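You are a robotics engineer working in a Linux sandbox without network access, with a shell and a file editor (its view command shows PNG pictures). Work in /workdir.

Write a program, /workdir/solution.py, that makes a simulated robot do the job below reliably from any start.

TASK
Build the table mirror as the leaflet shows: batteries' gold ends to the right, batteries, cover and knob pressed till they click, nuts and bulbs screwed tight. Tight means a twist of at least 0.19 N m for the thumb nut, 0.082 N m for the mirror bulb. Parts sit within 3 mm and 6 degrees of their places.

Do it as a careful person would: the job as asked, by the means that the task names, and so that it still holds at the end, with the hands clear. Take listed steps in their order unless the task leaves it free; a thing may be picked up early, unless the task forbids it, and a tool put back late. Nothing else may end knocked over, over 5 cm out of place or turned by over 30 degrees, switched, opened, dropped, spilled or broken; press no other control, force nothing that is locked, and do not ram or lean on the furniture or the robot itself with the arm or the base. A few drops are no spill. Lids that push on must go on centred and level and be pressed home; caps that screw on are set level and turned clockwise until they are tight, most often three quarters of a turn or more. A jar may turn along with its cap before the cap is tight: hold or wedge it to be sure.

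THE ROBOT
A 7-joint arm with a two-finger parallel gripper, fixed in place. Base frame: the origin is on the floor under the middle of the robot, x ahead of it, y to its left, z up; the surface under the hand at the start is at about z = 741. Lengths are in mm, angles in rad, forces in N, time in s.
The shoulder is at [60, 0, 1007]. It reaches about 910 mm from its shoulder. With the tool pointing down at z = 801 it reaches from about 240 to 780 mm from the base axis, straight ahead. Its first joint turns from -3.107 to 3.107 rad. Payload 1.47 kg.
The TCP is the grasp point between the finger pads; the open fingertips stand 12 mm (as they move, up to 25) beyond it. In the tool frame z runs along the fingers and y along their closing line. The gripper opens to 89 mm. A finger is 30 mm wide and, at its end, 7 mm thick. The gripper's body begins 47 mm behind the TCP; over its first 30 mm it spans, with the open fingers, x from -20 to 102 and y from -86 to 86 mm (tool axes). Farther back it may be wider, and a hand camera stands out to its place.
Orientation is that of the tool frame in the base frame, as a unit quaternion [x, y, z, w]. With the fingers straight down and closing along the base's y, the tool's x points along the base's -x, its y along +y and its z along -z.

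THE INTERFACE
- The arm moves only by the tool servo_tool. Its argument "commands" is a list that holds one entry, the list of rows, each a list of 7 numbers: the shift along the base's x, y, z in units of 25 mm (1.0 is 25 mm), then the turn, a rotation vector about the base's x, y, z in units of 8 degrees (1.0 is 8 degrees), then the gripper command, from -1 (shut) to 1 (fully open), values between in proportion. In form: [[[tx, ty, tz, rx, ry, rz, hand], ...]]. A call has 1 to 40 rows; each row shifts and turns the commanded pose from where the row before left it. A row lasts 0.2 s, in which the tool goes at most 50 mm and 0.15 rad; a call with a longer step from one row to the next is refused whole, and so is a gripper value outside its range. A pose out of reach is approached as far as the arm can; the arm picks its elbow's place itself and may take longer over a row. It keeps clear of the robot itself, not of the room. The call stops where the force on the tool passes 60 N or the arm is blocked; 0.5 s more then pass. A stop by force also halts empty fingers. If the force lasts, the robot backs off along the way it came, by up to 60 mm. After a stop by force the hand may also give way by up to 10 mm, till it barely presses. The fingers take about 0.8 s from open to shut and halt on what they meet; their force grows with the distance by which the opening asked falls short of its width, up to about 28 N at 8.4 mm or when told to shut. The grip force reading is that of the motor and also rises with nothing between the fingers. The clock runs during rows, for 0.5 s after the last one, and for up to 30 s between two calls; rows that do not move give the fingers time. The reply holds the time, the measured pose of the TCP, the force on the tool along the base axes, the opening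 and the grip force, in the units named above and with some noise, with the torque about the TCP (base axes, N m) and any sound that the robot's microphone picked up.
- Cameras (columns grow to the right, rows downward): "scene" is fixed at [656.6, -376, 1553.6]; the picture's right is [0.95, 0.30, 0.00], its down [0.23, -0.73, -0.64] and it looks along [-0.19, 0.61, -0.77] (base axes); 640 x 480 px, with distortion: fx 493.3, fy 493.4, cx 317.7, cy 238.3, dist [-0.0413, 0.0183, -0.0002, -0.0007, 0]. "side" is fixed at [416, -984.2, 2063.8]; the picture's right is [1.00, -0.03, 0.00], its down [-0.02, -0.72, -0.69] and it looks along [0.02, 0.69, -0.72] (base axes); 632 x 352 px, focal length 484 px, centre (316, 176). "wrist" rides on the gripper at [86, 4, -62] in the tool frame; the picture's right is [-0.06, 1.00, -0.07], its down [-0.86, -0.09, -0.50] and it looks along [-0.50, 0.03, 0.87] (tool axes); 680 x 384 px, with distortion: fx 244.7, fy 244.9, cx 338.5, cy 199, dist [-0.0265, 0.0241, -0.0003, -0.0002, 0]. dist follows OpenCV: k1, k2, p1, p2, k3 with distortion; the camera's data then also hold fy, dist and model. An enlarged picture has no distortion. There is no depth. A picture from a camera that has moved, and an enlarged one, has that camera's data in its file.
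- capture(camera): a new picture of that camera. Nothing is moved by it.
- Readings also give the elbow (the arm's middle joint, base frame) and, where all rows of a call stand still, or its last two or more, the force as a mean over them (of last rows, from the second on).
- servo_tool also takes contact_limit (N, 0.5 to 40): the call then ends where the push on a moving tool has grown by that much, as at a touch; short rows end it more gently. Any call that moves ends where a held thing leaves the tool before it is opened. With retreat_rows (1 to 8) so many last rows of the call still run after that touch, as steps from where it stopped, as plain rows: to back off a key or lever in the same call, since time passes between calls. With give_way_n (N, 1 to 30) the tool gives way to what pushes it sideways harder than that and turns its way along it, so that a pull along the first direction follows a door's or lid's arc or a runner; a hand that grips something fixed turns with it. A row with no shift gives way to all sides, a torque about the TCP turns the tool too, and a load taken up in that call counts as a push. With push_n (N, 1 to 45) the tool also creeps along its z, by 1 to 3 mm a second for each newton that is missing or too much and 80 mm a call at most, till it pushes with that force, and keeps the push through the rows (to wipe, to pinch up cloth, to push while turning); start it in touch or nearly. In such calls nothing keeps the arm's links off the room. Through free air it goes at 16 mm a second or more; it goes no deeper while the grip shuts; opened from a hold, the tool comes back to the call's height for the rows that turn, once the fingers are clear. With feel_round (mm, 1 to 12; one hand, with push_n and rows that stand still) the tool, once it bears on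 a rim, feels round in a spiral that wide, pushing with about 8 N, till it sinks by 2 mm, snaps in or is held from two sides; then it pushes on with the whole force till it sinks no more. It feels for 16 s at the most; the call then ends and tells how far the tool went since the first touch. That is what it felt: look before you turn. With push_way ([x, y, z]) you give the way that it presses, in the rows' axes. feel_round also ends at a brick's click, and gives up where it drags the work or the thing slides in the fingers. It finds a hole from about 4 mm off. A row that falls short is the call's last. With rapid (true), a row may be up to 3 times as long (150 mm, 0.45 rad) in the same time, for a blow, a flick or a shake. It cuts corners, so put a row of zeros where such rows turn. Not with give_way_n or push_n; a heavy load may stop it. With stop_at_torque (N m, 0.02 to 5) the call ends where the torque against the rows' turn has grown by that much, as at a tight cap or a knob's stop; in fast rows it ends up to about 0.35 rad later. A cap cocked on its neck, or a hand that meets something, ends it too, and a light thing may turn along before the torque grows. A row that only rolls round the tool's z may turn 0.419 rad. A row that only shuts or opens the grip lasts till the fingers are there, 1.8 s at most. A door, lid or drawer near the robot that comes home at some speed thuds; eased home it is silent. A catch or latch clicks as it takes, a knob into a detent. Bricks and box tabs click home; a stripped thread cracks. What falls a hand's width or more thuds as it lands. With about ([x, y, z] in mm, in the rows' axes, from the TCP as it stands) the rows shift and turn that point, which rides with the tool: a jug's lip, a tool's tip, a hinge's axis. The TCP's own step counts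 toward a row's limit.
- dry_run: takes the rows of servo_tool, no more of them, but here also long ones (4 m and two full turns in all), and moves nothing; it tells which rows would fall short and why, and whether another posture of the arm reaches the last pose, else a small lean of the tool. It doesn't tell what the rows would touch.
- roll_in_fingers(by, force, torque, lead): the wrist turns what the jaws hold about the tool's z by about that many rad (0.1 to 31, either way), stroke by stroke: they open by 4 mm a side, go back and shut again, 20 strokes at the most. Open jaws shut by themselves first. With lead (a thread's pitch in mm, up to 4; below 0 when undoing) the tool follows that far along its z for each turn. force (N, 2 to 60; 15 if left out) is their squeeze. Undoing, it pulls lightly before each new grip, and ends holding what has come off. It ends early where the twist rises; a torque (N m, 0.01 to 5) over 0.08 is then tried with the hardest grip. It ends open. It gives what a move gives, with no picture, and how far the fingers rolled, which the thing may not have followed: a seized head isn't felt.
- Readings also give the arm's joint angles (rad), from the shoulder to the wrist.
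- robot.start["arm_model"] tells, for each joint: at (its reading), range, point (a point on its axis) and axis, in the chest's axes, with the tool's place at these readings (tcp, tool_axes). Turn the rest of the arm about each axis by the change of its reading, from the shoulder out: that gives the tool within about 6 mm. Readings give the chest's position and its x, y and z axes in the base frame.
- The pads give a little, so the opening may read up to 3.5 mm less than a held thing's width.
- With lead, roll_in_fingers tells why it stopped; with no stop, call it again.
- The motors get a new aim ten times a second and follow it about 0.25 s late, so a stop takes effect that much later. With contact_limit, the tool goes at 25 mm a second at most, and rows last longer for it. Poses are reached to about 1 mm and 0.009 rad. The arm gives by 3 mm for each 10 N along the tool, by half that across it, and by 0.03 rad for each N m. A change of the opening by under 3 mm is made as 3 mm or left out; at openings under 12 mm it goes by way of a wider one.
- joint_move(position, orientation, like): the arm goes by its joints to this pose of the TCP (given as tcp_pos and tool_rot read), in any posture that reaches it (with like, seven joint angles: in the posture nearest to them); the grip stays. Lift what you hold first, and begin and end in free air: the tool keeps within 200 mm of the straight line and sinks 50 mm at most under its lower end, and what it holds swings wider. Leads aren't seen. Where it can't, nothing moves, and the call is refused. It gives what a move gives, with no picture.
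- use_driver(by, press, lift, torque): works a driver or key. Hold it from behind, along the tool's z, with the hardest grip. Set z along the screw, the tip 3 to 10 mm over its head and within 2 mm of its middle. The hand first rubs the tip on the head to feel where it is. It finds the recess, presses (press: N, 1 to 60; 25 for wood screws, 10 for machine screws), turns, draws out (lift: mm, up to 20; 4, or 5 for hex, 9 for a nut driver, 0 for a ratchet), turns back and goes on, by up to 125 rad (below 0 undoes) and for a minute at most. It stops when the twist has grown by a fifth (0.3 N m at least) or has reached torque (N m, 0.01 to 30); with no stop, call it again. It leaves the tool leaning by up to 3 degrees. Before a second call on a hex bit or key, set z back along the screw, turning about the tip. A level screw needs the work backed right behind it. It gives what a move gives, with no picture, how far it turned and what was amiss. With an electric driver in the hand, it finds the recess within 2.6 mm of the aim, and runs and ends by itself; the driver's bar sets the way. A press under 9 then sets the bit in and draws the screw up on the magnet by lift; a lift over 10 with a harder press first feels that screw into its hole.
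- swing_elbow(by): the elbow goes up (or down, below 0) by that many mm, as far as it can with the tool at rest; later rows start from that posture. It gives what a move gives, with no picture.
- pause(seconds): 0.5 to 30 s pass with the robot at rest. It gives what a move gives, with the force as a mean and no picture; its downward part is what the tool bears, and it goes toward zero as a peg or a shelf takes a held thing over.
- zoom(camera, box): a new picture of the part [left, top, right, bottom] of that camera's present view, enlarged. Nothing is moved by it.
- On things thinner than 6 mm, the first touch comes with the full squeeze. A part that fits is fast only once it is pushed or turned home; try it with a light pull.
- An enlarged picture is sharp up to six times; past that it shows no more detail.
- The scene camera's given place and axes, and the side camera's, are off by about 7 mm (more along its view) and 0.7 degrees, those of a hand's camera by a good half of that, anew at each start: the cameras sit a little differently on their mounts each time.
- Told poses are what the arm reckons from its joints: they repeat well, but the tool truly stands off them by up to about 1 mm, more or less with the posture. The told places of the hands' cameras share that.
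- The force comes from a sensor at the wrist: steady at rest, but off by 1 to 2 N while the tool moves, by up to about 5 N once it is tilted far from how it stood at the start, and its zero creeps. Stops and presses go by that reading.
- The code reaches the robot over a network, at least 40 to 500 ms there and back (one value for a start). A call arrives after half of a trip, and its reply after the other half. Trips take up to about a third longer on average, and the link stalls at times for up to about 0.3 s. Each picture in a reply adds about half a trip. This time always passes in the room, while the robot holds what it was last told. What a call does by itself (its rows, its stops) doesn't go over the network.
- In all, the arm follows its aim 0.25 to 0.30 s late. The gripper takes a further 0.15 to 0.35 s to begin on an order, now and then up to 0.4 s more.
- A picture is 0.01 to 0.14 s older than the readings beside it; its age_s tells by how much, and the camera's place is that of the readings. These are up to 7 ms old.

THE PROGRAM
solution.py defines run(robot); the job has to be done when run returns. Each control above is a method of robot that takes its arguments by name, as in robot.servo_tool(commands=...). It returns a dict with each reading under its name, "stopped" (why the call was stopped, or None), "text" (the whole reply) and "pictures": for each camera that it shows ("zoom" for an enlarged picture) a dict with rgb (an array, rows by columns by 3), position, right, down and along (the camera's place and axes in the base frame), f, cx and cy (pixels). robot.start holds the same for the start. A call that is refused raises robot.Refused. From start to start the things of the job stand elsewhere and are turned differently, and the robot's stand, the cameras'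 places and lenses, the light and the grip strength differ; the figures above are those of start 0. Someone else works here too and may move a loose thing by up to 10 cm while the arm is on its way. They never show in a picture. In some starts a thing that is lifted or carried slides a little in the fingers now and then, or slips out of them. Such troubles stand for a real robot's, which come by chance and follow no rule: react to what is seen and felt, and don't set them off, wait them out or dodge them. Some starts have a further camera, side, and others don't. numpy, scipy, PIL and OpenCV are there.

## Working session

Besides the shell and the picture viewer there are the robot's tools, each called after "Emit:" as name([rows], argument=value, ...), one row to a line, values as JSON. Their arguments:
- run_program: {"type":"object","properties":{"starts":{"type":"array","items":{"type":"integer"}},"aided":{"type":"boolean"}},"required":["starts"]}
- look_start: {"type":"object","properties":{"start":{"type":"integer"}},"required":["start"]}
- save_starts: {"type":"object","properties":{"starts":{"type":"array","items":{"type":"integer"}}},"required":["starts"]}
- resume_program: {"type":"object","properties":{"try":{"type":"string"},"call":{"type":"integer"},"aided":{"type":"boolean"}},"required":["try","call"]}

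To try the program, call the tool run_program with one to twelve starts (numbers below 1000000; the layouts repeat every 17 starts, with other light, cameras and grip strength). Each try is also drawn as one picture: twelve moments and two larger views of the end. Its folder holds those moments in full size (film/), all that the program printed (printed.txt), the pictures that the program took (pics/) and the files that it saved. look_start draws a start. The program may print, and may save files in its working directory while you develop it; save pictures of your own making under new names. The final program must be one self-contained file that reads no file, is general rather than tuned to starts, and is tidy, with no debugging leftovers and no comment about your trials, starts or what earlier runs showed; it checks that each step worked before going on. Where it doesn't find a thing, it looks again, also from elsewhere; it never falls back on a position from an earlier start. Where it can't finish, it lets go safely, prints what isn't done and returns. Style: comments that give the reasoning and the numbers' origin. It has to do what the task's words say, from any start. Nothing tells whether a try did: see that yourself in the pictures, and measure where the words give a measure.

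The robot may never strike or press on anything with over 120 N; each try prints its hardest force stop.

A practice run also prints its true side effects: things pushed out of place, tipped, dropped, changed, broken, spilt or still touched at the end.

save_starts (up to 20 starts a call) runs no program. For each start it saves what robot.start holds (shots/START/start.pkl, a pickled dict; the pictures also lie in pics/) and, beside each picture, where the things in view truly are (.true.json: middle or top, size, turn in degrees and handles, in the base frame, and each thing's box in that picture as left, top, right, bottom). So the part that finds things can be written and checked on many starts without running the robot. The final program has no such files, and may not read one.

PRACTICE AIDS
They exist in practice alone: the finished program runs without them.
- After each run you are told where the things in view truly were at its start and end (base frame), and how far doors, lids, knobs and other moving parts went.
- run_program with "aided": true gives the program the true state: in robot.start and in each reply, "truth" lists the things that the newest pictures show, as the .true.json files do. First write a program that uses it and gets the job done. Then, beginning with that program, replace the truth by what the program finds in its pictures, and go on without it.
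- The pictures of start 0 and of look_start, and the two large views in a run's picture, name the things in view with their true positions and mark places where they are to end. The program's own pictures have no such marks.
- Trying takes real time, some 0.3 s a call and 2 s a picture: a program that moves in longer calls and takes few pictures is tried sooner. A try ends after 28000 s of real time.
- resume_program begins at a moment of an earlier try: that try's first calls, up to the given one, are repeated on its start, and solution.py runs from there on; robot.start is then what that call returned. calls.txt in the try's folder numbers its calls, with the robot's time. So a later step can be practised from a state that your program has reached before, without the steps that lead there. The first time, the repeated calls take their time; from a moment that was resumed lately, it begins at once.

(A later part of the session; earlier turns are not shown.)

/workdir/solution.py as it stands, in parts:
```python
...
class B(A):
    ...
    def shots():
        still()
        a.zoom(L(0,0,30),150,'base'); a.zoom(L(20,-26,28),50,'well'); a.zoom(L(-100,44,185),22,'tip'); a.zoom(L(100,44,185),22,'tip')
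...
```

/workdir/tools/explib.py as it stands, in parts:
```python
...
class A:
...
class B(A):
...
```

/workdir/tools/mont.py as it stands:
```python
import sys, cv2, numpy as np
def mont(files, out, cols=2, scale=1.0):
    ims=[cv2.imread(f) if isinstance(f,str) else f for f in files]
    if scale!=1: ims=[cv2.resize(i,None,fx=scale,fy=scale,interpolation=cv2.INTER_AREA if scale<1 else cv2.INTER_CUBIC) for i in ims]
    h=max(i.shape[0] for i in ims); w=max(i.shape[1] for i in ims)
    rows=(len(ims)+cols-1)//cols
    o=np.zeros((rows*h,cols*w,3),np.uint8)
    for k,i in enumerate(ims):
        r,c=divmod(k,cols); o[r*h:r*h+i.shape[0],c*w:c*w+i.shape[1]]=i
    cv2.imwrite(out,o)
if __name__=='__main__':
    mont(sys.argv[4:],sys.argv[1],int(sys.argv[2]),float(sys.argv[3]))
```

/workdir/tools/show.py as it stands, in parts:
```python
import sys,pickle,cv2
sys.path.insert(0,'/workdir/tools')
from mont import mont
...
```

View /workdir/tmp/b.png

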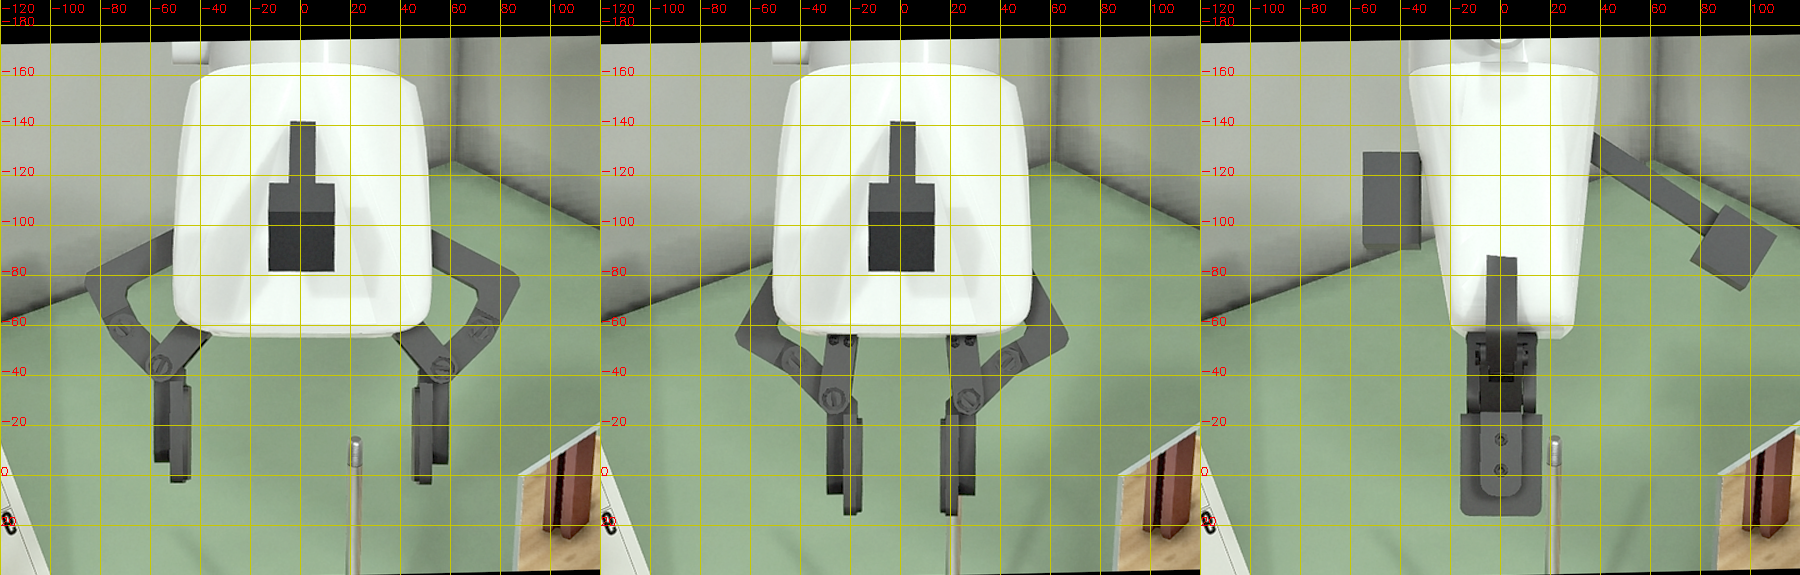

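View /workdir/tmp/a.png

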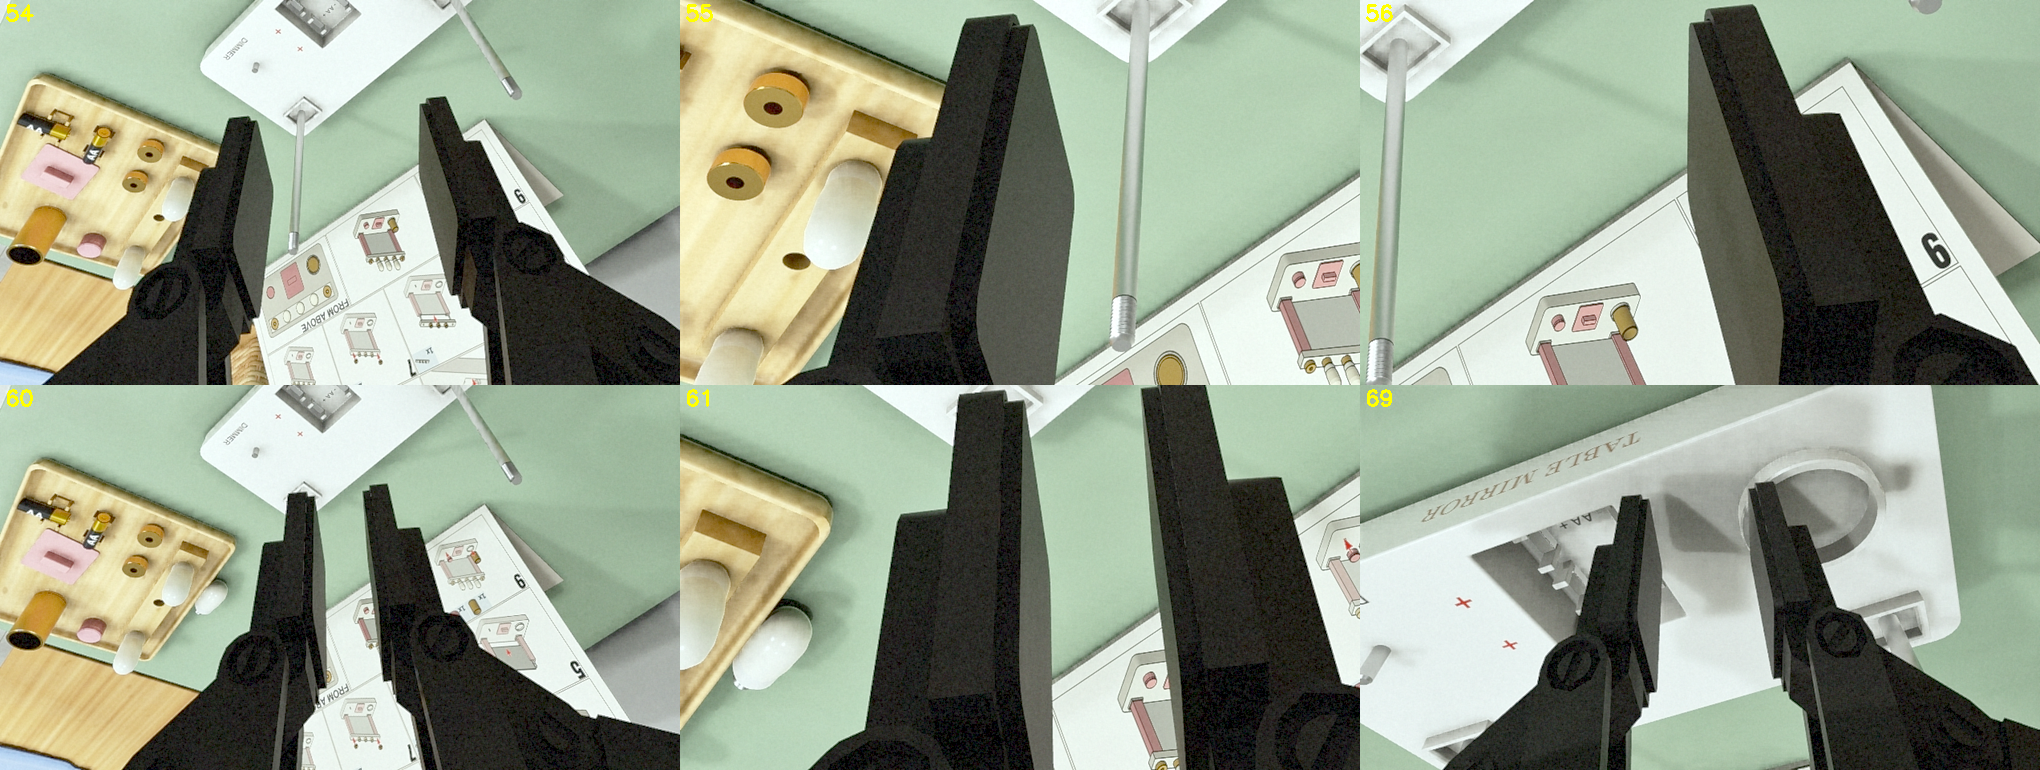

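```bash
cd /workdir
cat > tools/ba0.py <<'EOF'
import sys,pickle,cv2,numpy as np
from scipy.spatial.transform import Rotation as Rot
from scipy.optimize import least_squares
np.set_printoptions(precision=2,suppress=True,linewidth=160)
cal={}
for st in (0,1,6):
    d=pickle.load(open(f'/workdir/runs/005_start{st}/shots.pkl','rb'))
    b=d['truth'][0]; s=b['size'][0]/260; Rb=Rot.from_euler('z',b['yaw'],degrees=True).as_matrix(); ob=np.array(b['centre'][:2]+[b['foot_top_z'][0]])
    P0=np.array([ob+Rb@np.array([42,-26+k*14,30])*s for k in (-1,1)])
    obs=[]; rel=[]
    for sh in d['shots']:
        p=sh['pic']; R=np.c_[p['right'],p['down'],p['along']]
        rel.append(np.r_[sh['R'].T@(p['position']-sh['p']),Rot.from_matrix(sh['R'].T@R).as_rotvec()*1000])
    print('cam in tool',np.mean(rel,0),np.std(rel,0))
    for sh in d['shots']:
        if sh['tag'] not in('base','well','low'): continue
        p=sh['pic']; im=cv2.imdecode(p['rgb'],1).astype(float); R=np.c_[p['right'],p['down'],p['along']]
        m=((im[...,0]>1.7*im[...,1])&(im[...,0]>50)).astype(np.uint8)
        n,l,stt,c=cv2.connectedComponentsWithStats(m)
        for k in range(2):
            q=R.T@(P0[k]-p['position']); uv=p['f']*q[:2]/q[2]+[p['cx'],p['cy']]
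            if n<2: continue
            i=1+np.argmin(np.linalg.norm(c[1:]-uv,axis=1))
            if np.linalg.norm(c[i]-uv)*q[2]/p['f']<12 and stt[i,0]>0 and stt[i,1]>0 and stt[i,0]+stt[i,2]<680 and stt[i,1]+stt[i,3]<385: obs.append((k,R,p['position'],(c[i]-[p['cx'],p['cy']])/p['f'],p['f']))
    for fs in (1e-6,0.02):
      def res(x):
        o=[]
        for k,R,t,uv,f in obs:
            q=Rot.from_rotvec(x[9:12]/1000).as_matrix().T@(R.T@(x[3*k:3*k+3]-t)-x[6:9]); o+=list((q[:2]/q[2]*(1+x[14]/1000)-uv+x[12:14]/f)*q[2])
        return np.r_[o,x[6:9]/4*0.1,x[9:12]/7*0.1,x[14]/1000/fs*0.1]
      r=least_squares(res,np.r_[P0.ravel(),np.zeros(9)])
      print(st,len(obs),'rms %.2f'%np.std(r.fun[:-7]),'cal',r.x[6:],'plus',((r.x[:6].reshape(2,3)-ob)@Rb/s).ravel(),'touch',d['touch'][0][1][2]-r.x[2])
      if fs<1e-3: cal[st]=r.x[6:12]; print(np.abs(r.fun[:-7]).max())
pickle.dump(cal,open('tmp/cal0.pkl','wb'))
EOF
python3 tools/ba0.py
```

```text
cam in tool [  84.8     3.68  -61.52 -457.7  -368.28 1606.56] [0.11 0.15 0.12 0.88 1.21 0.83]
0 48 rms 0.20 cal [-0.01  0.51 -7.78 -8.47 -3.87  9.95 -0.5  -0.27  0.  ] plus [ 42.1  -39.45  32.52  42.18 -11.45  32.6 ] touch 22.933541283090676
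0.6885322431938694
0 48 rms 0.20 cal [ 0.03  0.58 -7.98 -8.1  -3.99  9.95 -0.5  -0.28  1.31] plus [ 42.08 -39.43  32.49  42.16 -11.44  32.56] touch 22.957961260069396
cam in tool [  87.79   -2.78  -63.98 -387.74 -490.9  1544.02] [0.21 0.19 0.2  0.98 1.29 1.2 ]
1 44 rms 0.32 cal [ 2.39  1.9   7.03 -4.    6.94 -0.77 -0.49 -0.1   0.  ] plus [ 41.77 -39.27  30.99  41.93 -11.42  30.85] touch 24.205861862239885
1.9166280674658522
1 44 rms 0.32 cal [ 2.39  2.26  6.31 -2.32  7.03 -0.71 -0.47 -0.14  4.61] plus [ 41.71 -39.22  30.97  41.87 -11.41  30.8 ] touch 24.22947503626483
cam in tool [  86.79   -1.52  -62.39 -497.66 -476.04 1541.26] [0.15 0.2  0.1  1.71 1.54 1.02]
6 52 rms 0.15 cal [ 3.02 -1.24 -0.9  12.2  -0.43 -1.68 -0.39 -0.37 -0.  ] plus [ 42.06 -39.01  31.19  42.04 -10.92  31.27] touch 24.228271239475248
0.45353420461225047
6 52 rms 0.15 cal [ 2.99 -1.37 -0.61 11.56 -0.34 -1.67 -0.39 -0.36 -1.89] plus [ 42.09 -39.04  31.22  42.07 -10.93  31.3 ] touch 24.19712028660217
```

```bash
cd /workdir; mkdir -p src; cat > src/a_geometry.py <<'EOF'
import itertools

import cv2
import numpy as np
from scipy.spatial.transform import Rotation

# ---------------------------------------------------------------------------
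# Geometry. Poses are 4 x 4 matrices; lengths are in mm and angles in rad.
# ---------------------------------------------------------------------------

X, Y, Z = np.eye(3)


def unit(v):
    v = np.asarray(v, float)
    return v / np.maximum(np.linalg.norm(v, axis=-1, keepdims=True), 1e-12)


def wrap(angle):
    return (angle + np.pi) % (2 * np.pi) - np.pi


def heading(v):
    return float(np.arctan2(v[1], v[0]))


def level(angle):
    """The horizontal unit vector with this heading."""
    return np.array([np.cos(angle), np.sin(angle), 0.0])


def pose(axes=np.eye(3), at=(0, 0, 0)):
    T = np.eye(4)
    T[:3, :3], T[:3, 3] = axes, at
    return T


def shift(by):
    return pose(at=by)


def turn(rotvec):
    return pose(Rotation.from_rotvec(rotvec).as_matrix())


def frame(z, x, at=(0, 0, 0)):
    """The pose with this z axis whose x axis is as near as can be to x."""
    z = unit(z)
    y = unit(np.cross(z, x))
    return pose(np.c_[np.cross(y, z), y, z], at)


def inverse(T):
    return pose(T[:3, :3].T, -T[:3, 3] @ T[:3, :3])


def put(T, points):
    return np.asarray(points, float) @ T[:3, :3].T + T[:3, 3]


def turn_between(A, B):
    """The rotation vector, in the base's axes, that takes pose A to pose B."""
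    return Rotation.from_matrix(B[:3, :3] @ A[:3, :3].T).as_rotvec()


def angle_between(a, b):
    return float(np.arccos(np.clip(unit(a) @ unit(b), -1, 1)))


def gap(A, B):
    return float(np.linalg.norm(A[:3, 3] - B[:3, 3]))


class Solids:
    """A set of boxes and cylinders (axis z), for clearances and sight lines."""

    def __init__(self, poses=(), halves=(), rounds=()):
        self.T = np.reshape(poses, (-1, 4, 4))
        self.half = np.reshape(halves, (-1, 3)).astype(float)
        self.round = np.array(rounds, bool)

    @staticmethod
    def box(xs, ys, zs):
        span = np.array([xs, ys, zs], float)
        return Solids(shift(span.mean(1)), np.ptp(span, axis=1) / 2, [False])

    @staticmethod
    def cylinder(radius, zs, at=(0, 0)):
        return Solids(shift([*at, np.mean(zs)]), [radius, radius, np.ptp(zs) / 2], [True])

    def __add__(self, other):
        return Solids(np.r_[self.T, other.T], np.r_[self.half, other.half], np.r_[self.round, other.round])

    def placed(self, T, scale=1.0):
        scaled = self.T.copy()
        scaled[:, :3, 3] *= scale
        return Solids(T @ scaled, self.half * scale, self.round)

    def near(self, point, reach):
        keep = self._distances([point])[:, 0] < reach
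        return Solids(self.T[keep], self.half[keep], self.round[keep])

    def _local(self, points):
        return (np.asarray(points, float)[None] - self.T[:, None, :3, 3]) @ self.T[:, :3, :3]

    def _distances(self, points):
        q = np.abs(self._local(points))
        q[self.round, :, 0] = np.hypot(q[self.round, :, 0], q[self.round, :, 1])
        q[self.round, :, 1] = 0
        q -= self.half[:, None]
        return np.linalg.norm(np.maximum(q, 0), axis=2) + np.minimum(q.max(2), 0)

    def distance(self, points):
        """Signed distance from each point to the nearest solid."""
        return self._distances(points).min(0, initial=1e3)

    def hide(self, eye, points, grow):
        """Which points lie behind a solid, as seen from eye, if the solids are larger by grow."""
        o = self._local([eye])
        d = self._local(points) - o + 1e-9
        half = np.maximum(self.half + grow, 1e-3)[:, None]
        a, b = (-half - o) / d, (half - o) / d
        enter, leave = np.minimum(a, b).max(2), np.maximum(a, b).min(2)
        o, d, radius = o[self.round, :, :2], d[self.round, :, :2], half[self.round, :, 0]
        dd, od = (d * d).sum(2), (o * d).sum(2)
        root = np.sqrt(np.maximum(od ** 2 - dd * ((o * o).sum(2) - radius ** 2), 0))
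        enter[self.round] = np.maximum(enter[self.round], (-od - root) / dd)
        leave[self.round] = np.minimum(leave[self.round], (-od + root) / dd)
        return ((enter < leave) & (enter < 1) & (enter > 0)).any(0)

    def skin(self, step):
        """Points on the surfaces, about step apart."""
        parts = []
        for T, half, is_round in zip(self.T, self.half, self.round):
            ticks = [np.linspace(-1, 1, int(np.ceil(2 * h / step)) + 1) for h in half]
            q = np.stack(np.meshgrid(*ticks), -1).reshape(-1, 3)
            q = q[np.abs(q).max(1) == 1]
            if is_round:
                q[:, :2] = unit(q[:, :2]) * np.abs(q[:, :2]).max(1, keepdims=True)
            parts.append(put(T, q * half))
        return np.concatenate(parts)
EOF
cat > tools/ortho.py <<'EOF'
import sys,pickle,cv2,numpy as np
sys.path[:0]=['/workdir/tools','/workdir/src']
from a_geometry import *
from mont import mont
np.set_printoptions(precision=2,suppress=True,linewidth=160)
CAL=pickle.load(open('/workdir/tmp/cal0.pkl','rb'))
def load(run,st):
    d=pickle.load(open(f'/workdir/runs/{run}_start{st}/shots.pkl','rb'))
    for sh in d['shots']:
        p=sh['pic']; sh['im']=cv2.imdecode(p['rgb'],1)[:,:,::-1]
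        sh['T']=pose(np.c_[p['right'],p['down'],p['along']],p['position'])@shift(CAL[st][:3])@turn(CAL[st][3:]/1000)
    return d
def proj(sh,P):
    q=put(inverse(sh['T']),P); p=sh['pic']; return p['f']*q[...,:2]/q[...,2:]+[p['cx']-.5,p['cy']-.5]
def ortho(sh,T,s,xs,ys,z,res,grid,gam=0.7):
    a,b=np.meshgrid(np.arange(xs[0],xs[1],res),np.arange(ys[1],ys[0],-res))
    im=cv2.remap(sh['im'],proj(sh,put(T,np.stack([a,b,a*0+z],-1)*s)).astype(np.float32),None,cv2.INTER_CUBIC)
    im=(255*(im/255.)**gam).astype(np.uint8); o=im.copy()
    for k in range(int(np.ceil(xs[0]/grid))*grid,int(xs[1]),grid):
        u=int(round((k-xs[0])/res)); cv2.line(o,(u,0),(u,2000),(255,200,0),1)
        if k%(2*grid)==0: cv2.putText(im,str(k),(u,12),0,0.45,(0,0,255))
    for k in range(int(np.ceil(ys[0]/grid))*grid,int(ys[1]),grid):
        v=int(round((ys[1]-k)/res)); cv2.line(o,(0,v),(2000,v),(255,200,0),1)
        if k%(2*grid)==0: cv2.putText(im,str(k),(0,v),0,0.45,(0,0,255))
    return cv2.addWeighted(im,0.7,o,0.3,0)
def tpose(t): return pose(turn([0,0,np.radians(t['yaw'])])[:3,:3],t['centre'][:2]+[t['foot_top_z'][0]])
EOF
python3 - <<'EOF'
import sys; sys.path.insert(0,'/workdir/tools')
from ortho import *
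d=load('004',6); T=tpose(d['truth'][0]); s=274/260
S=d['shots']
for i in (1,7,13,19): print(put(inverse(T),S[i]['T'][:3,3])/s)
mont([ortho(S[i],T,s,(-35,35),(-62,12),31,0.125,5) for i in (1,7,13)]+[ortho(S[i],T,s,(75,120),(22,66),37,0.08,5,1) for i in (8,14)]+[ortho(S[17],T,s,(-113,-57),(-58,-2),37,0.1,5,1)],'tmp/a.png',3)
EOF
```

```text
[-69.37 -55.82 311.13]
[-54.1   70.35 310.94]
[ 72.58  51.72 310.84]
[ 49.5  -74.14 310.64]
```

View /workdir/tmp/a.png

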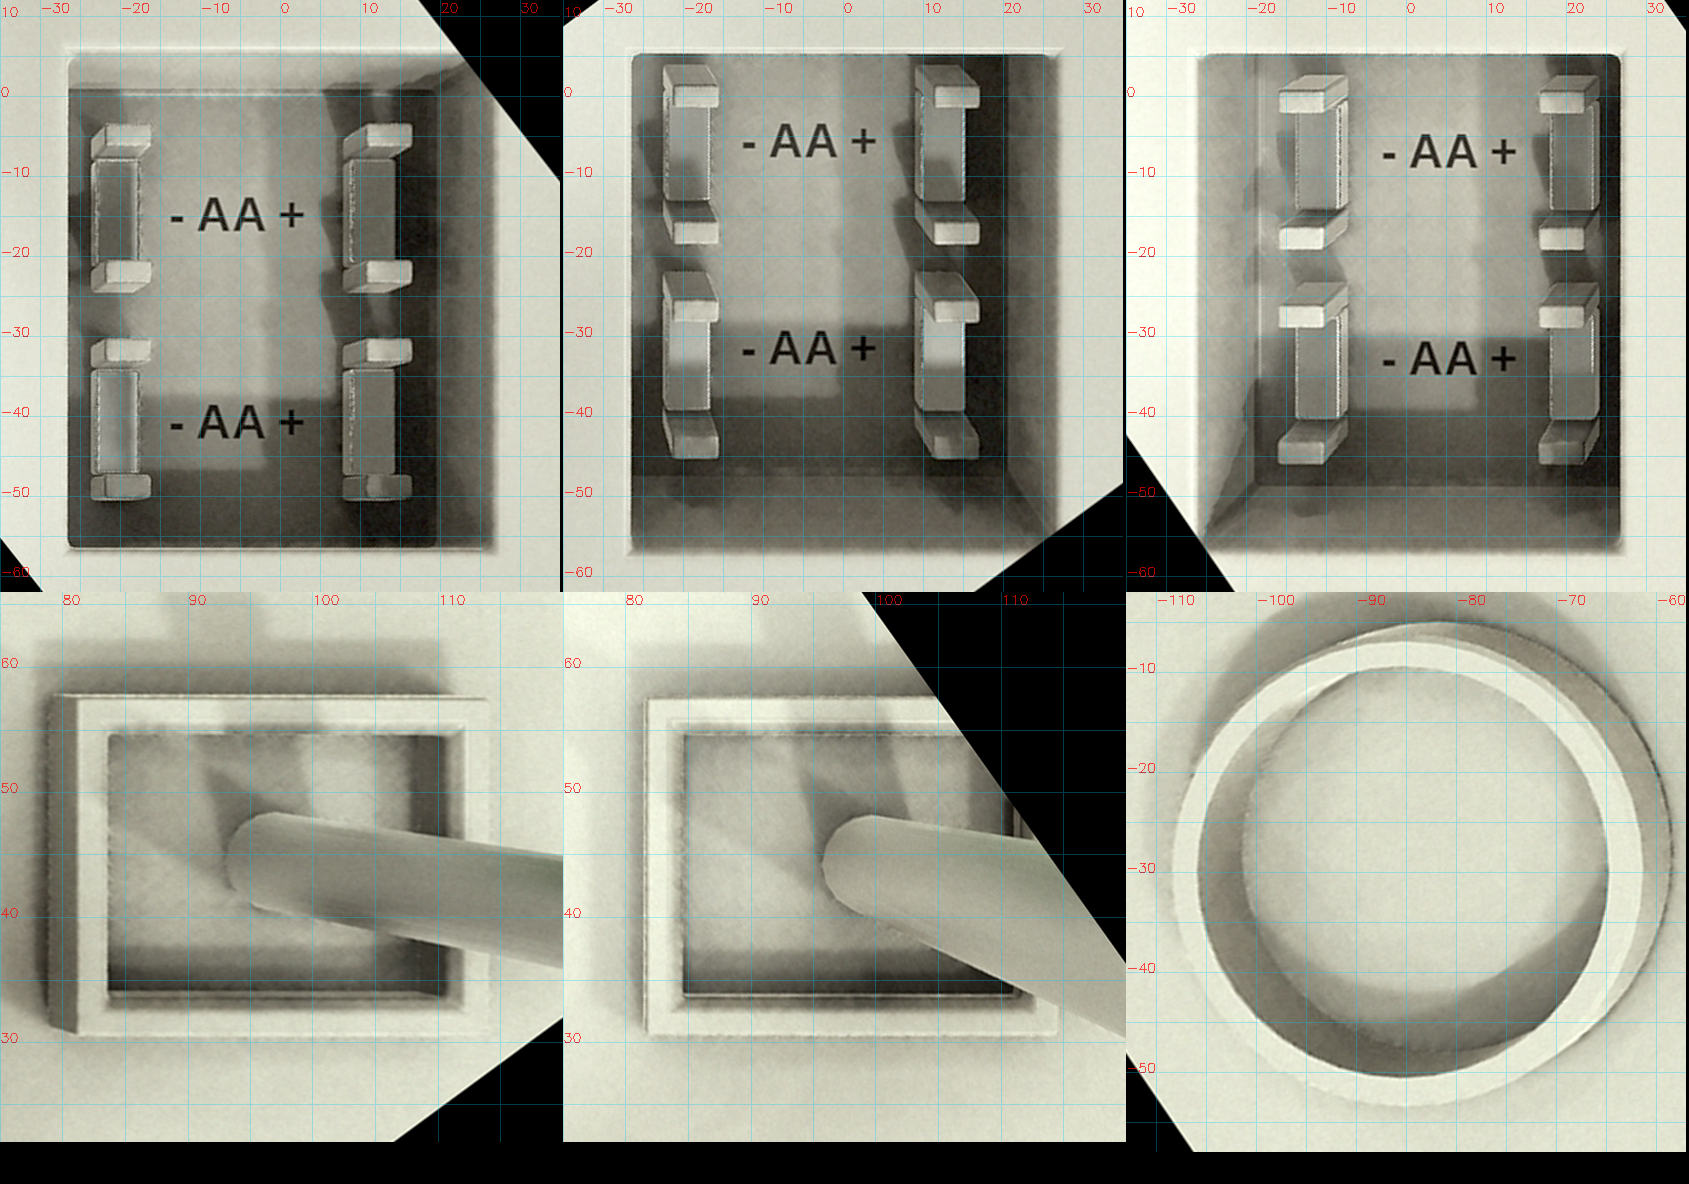

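```bash
cd /workdir
python3 - <<'EOF'
import sys; sys.path.insert(0,'/workdir/tools')
from ortho import *
d=load('004',6); s=274/260; S=d['shots']; tr=d['truth']
def best(tag,t,k=0,z=None):
    c=np.array(t['centre']); 
    if z is not None: c[2]=z
    L=[sh for sh in S if sh['tag']==tag and np.linalg.norm(proj(sh,c)-[340,192])<60]
    L.sort(key=lambda sh: np.linalg.norm(sh['T'][:2,3]-c[:2])); sh=L[k]
    print(tag,t['yaw'],put(inverse(tpose(t)),sh['T'][:3,3])/s); return sh
g=lambda n:[t for t in tr if t['name'].endswith(n)]
b=g('bulb')[1]; Tb=tpose(b); Tb[2,3]=b['centre'][2]
ba=g('battery')[0]; Ta=tpose(ba); Ta[2,3]=ba['centre'][2]
p=g('pillar')[0]; c=g('cover')[0]; bar=g('bar')[0]
ims=[ortho(best('bulb',b),Tb,s,(-36,36),(-30,30),0,0.125,5),ortho(best('battery',ba),Ta,s,(-28,28),(-20,20),0,0.1,5),ortho(best('ptop',p,0,p['foot_top_z'][1]),tpose(p),s,(-16,16),(-13,13),130,0.055,2),
ortho(best('cover',c),tpose(c),s,(-40,40),(-40,40),14,0.16,5),ortho(best('cover',c,3),tpose(c),s,(-40,40),(-40,40),14,0.16,5),ortho(best('barmid',bar),tpose(bar),s,(-25,25),(-22,22),29,0.09,5)]
mont(ims,'tmp/a.png',3)
t=g('tray')[0]; print(t)
mont([ortho(best('trayR',t,k),tpose(t),s,(-140,140),(-120,120),15,0.3,10) for k in (0,1)],'tmp/b.png',2)
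EOF
```

```text
bulb 48.0 [-97.08  12.71 246.58]
battery 47.0 [-13.88   2.06 306.75]
ptop -35.0 [-26.21   4.55 305.24]
cover 149.0 [-30.62  -1.72 243.74]
cover 149.0 [  65.09 -117.71  243.56]
barmid -50.0 [-15.44  -3.3  297.54]
{'name': 'bulb and battery tray', 'centre': [650.0, 77.0, 747.0], 'size': [285.0, 243.0, 21.0], 'yaw': -43.0, 'tilt': 0, 'foot_top_z': [736.0, 757.0]}
trayR -43.0 [-44.72 -85.62 248.69]
trayR -43.0 [-90.87  40.67 249.06]
```

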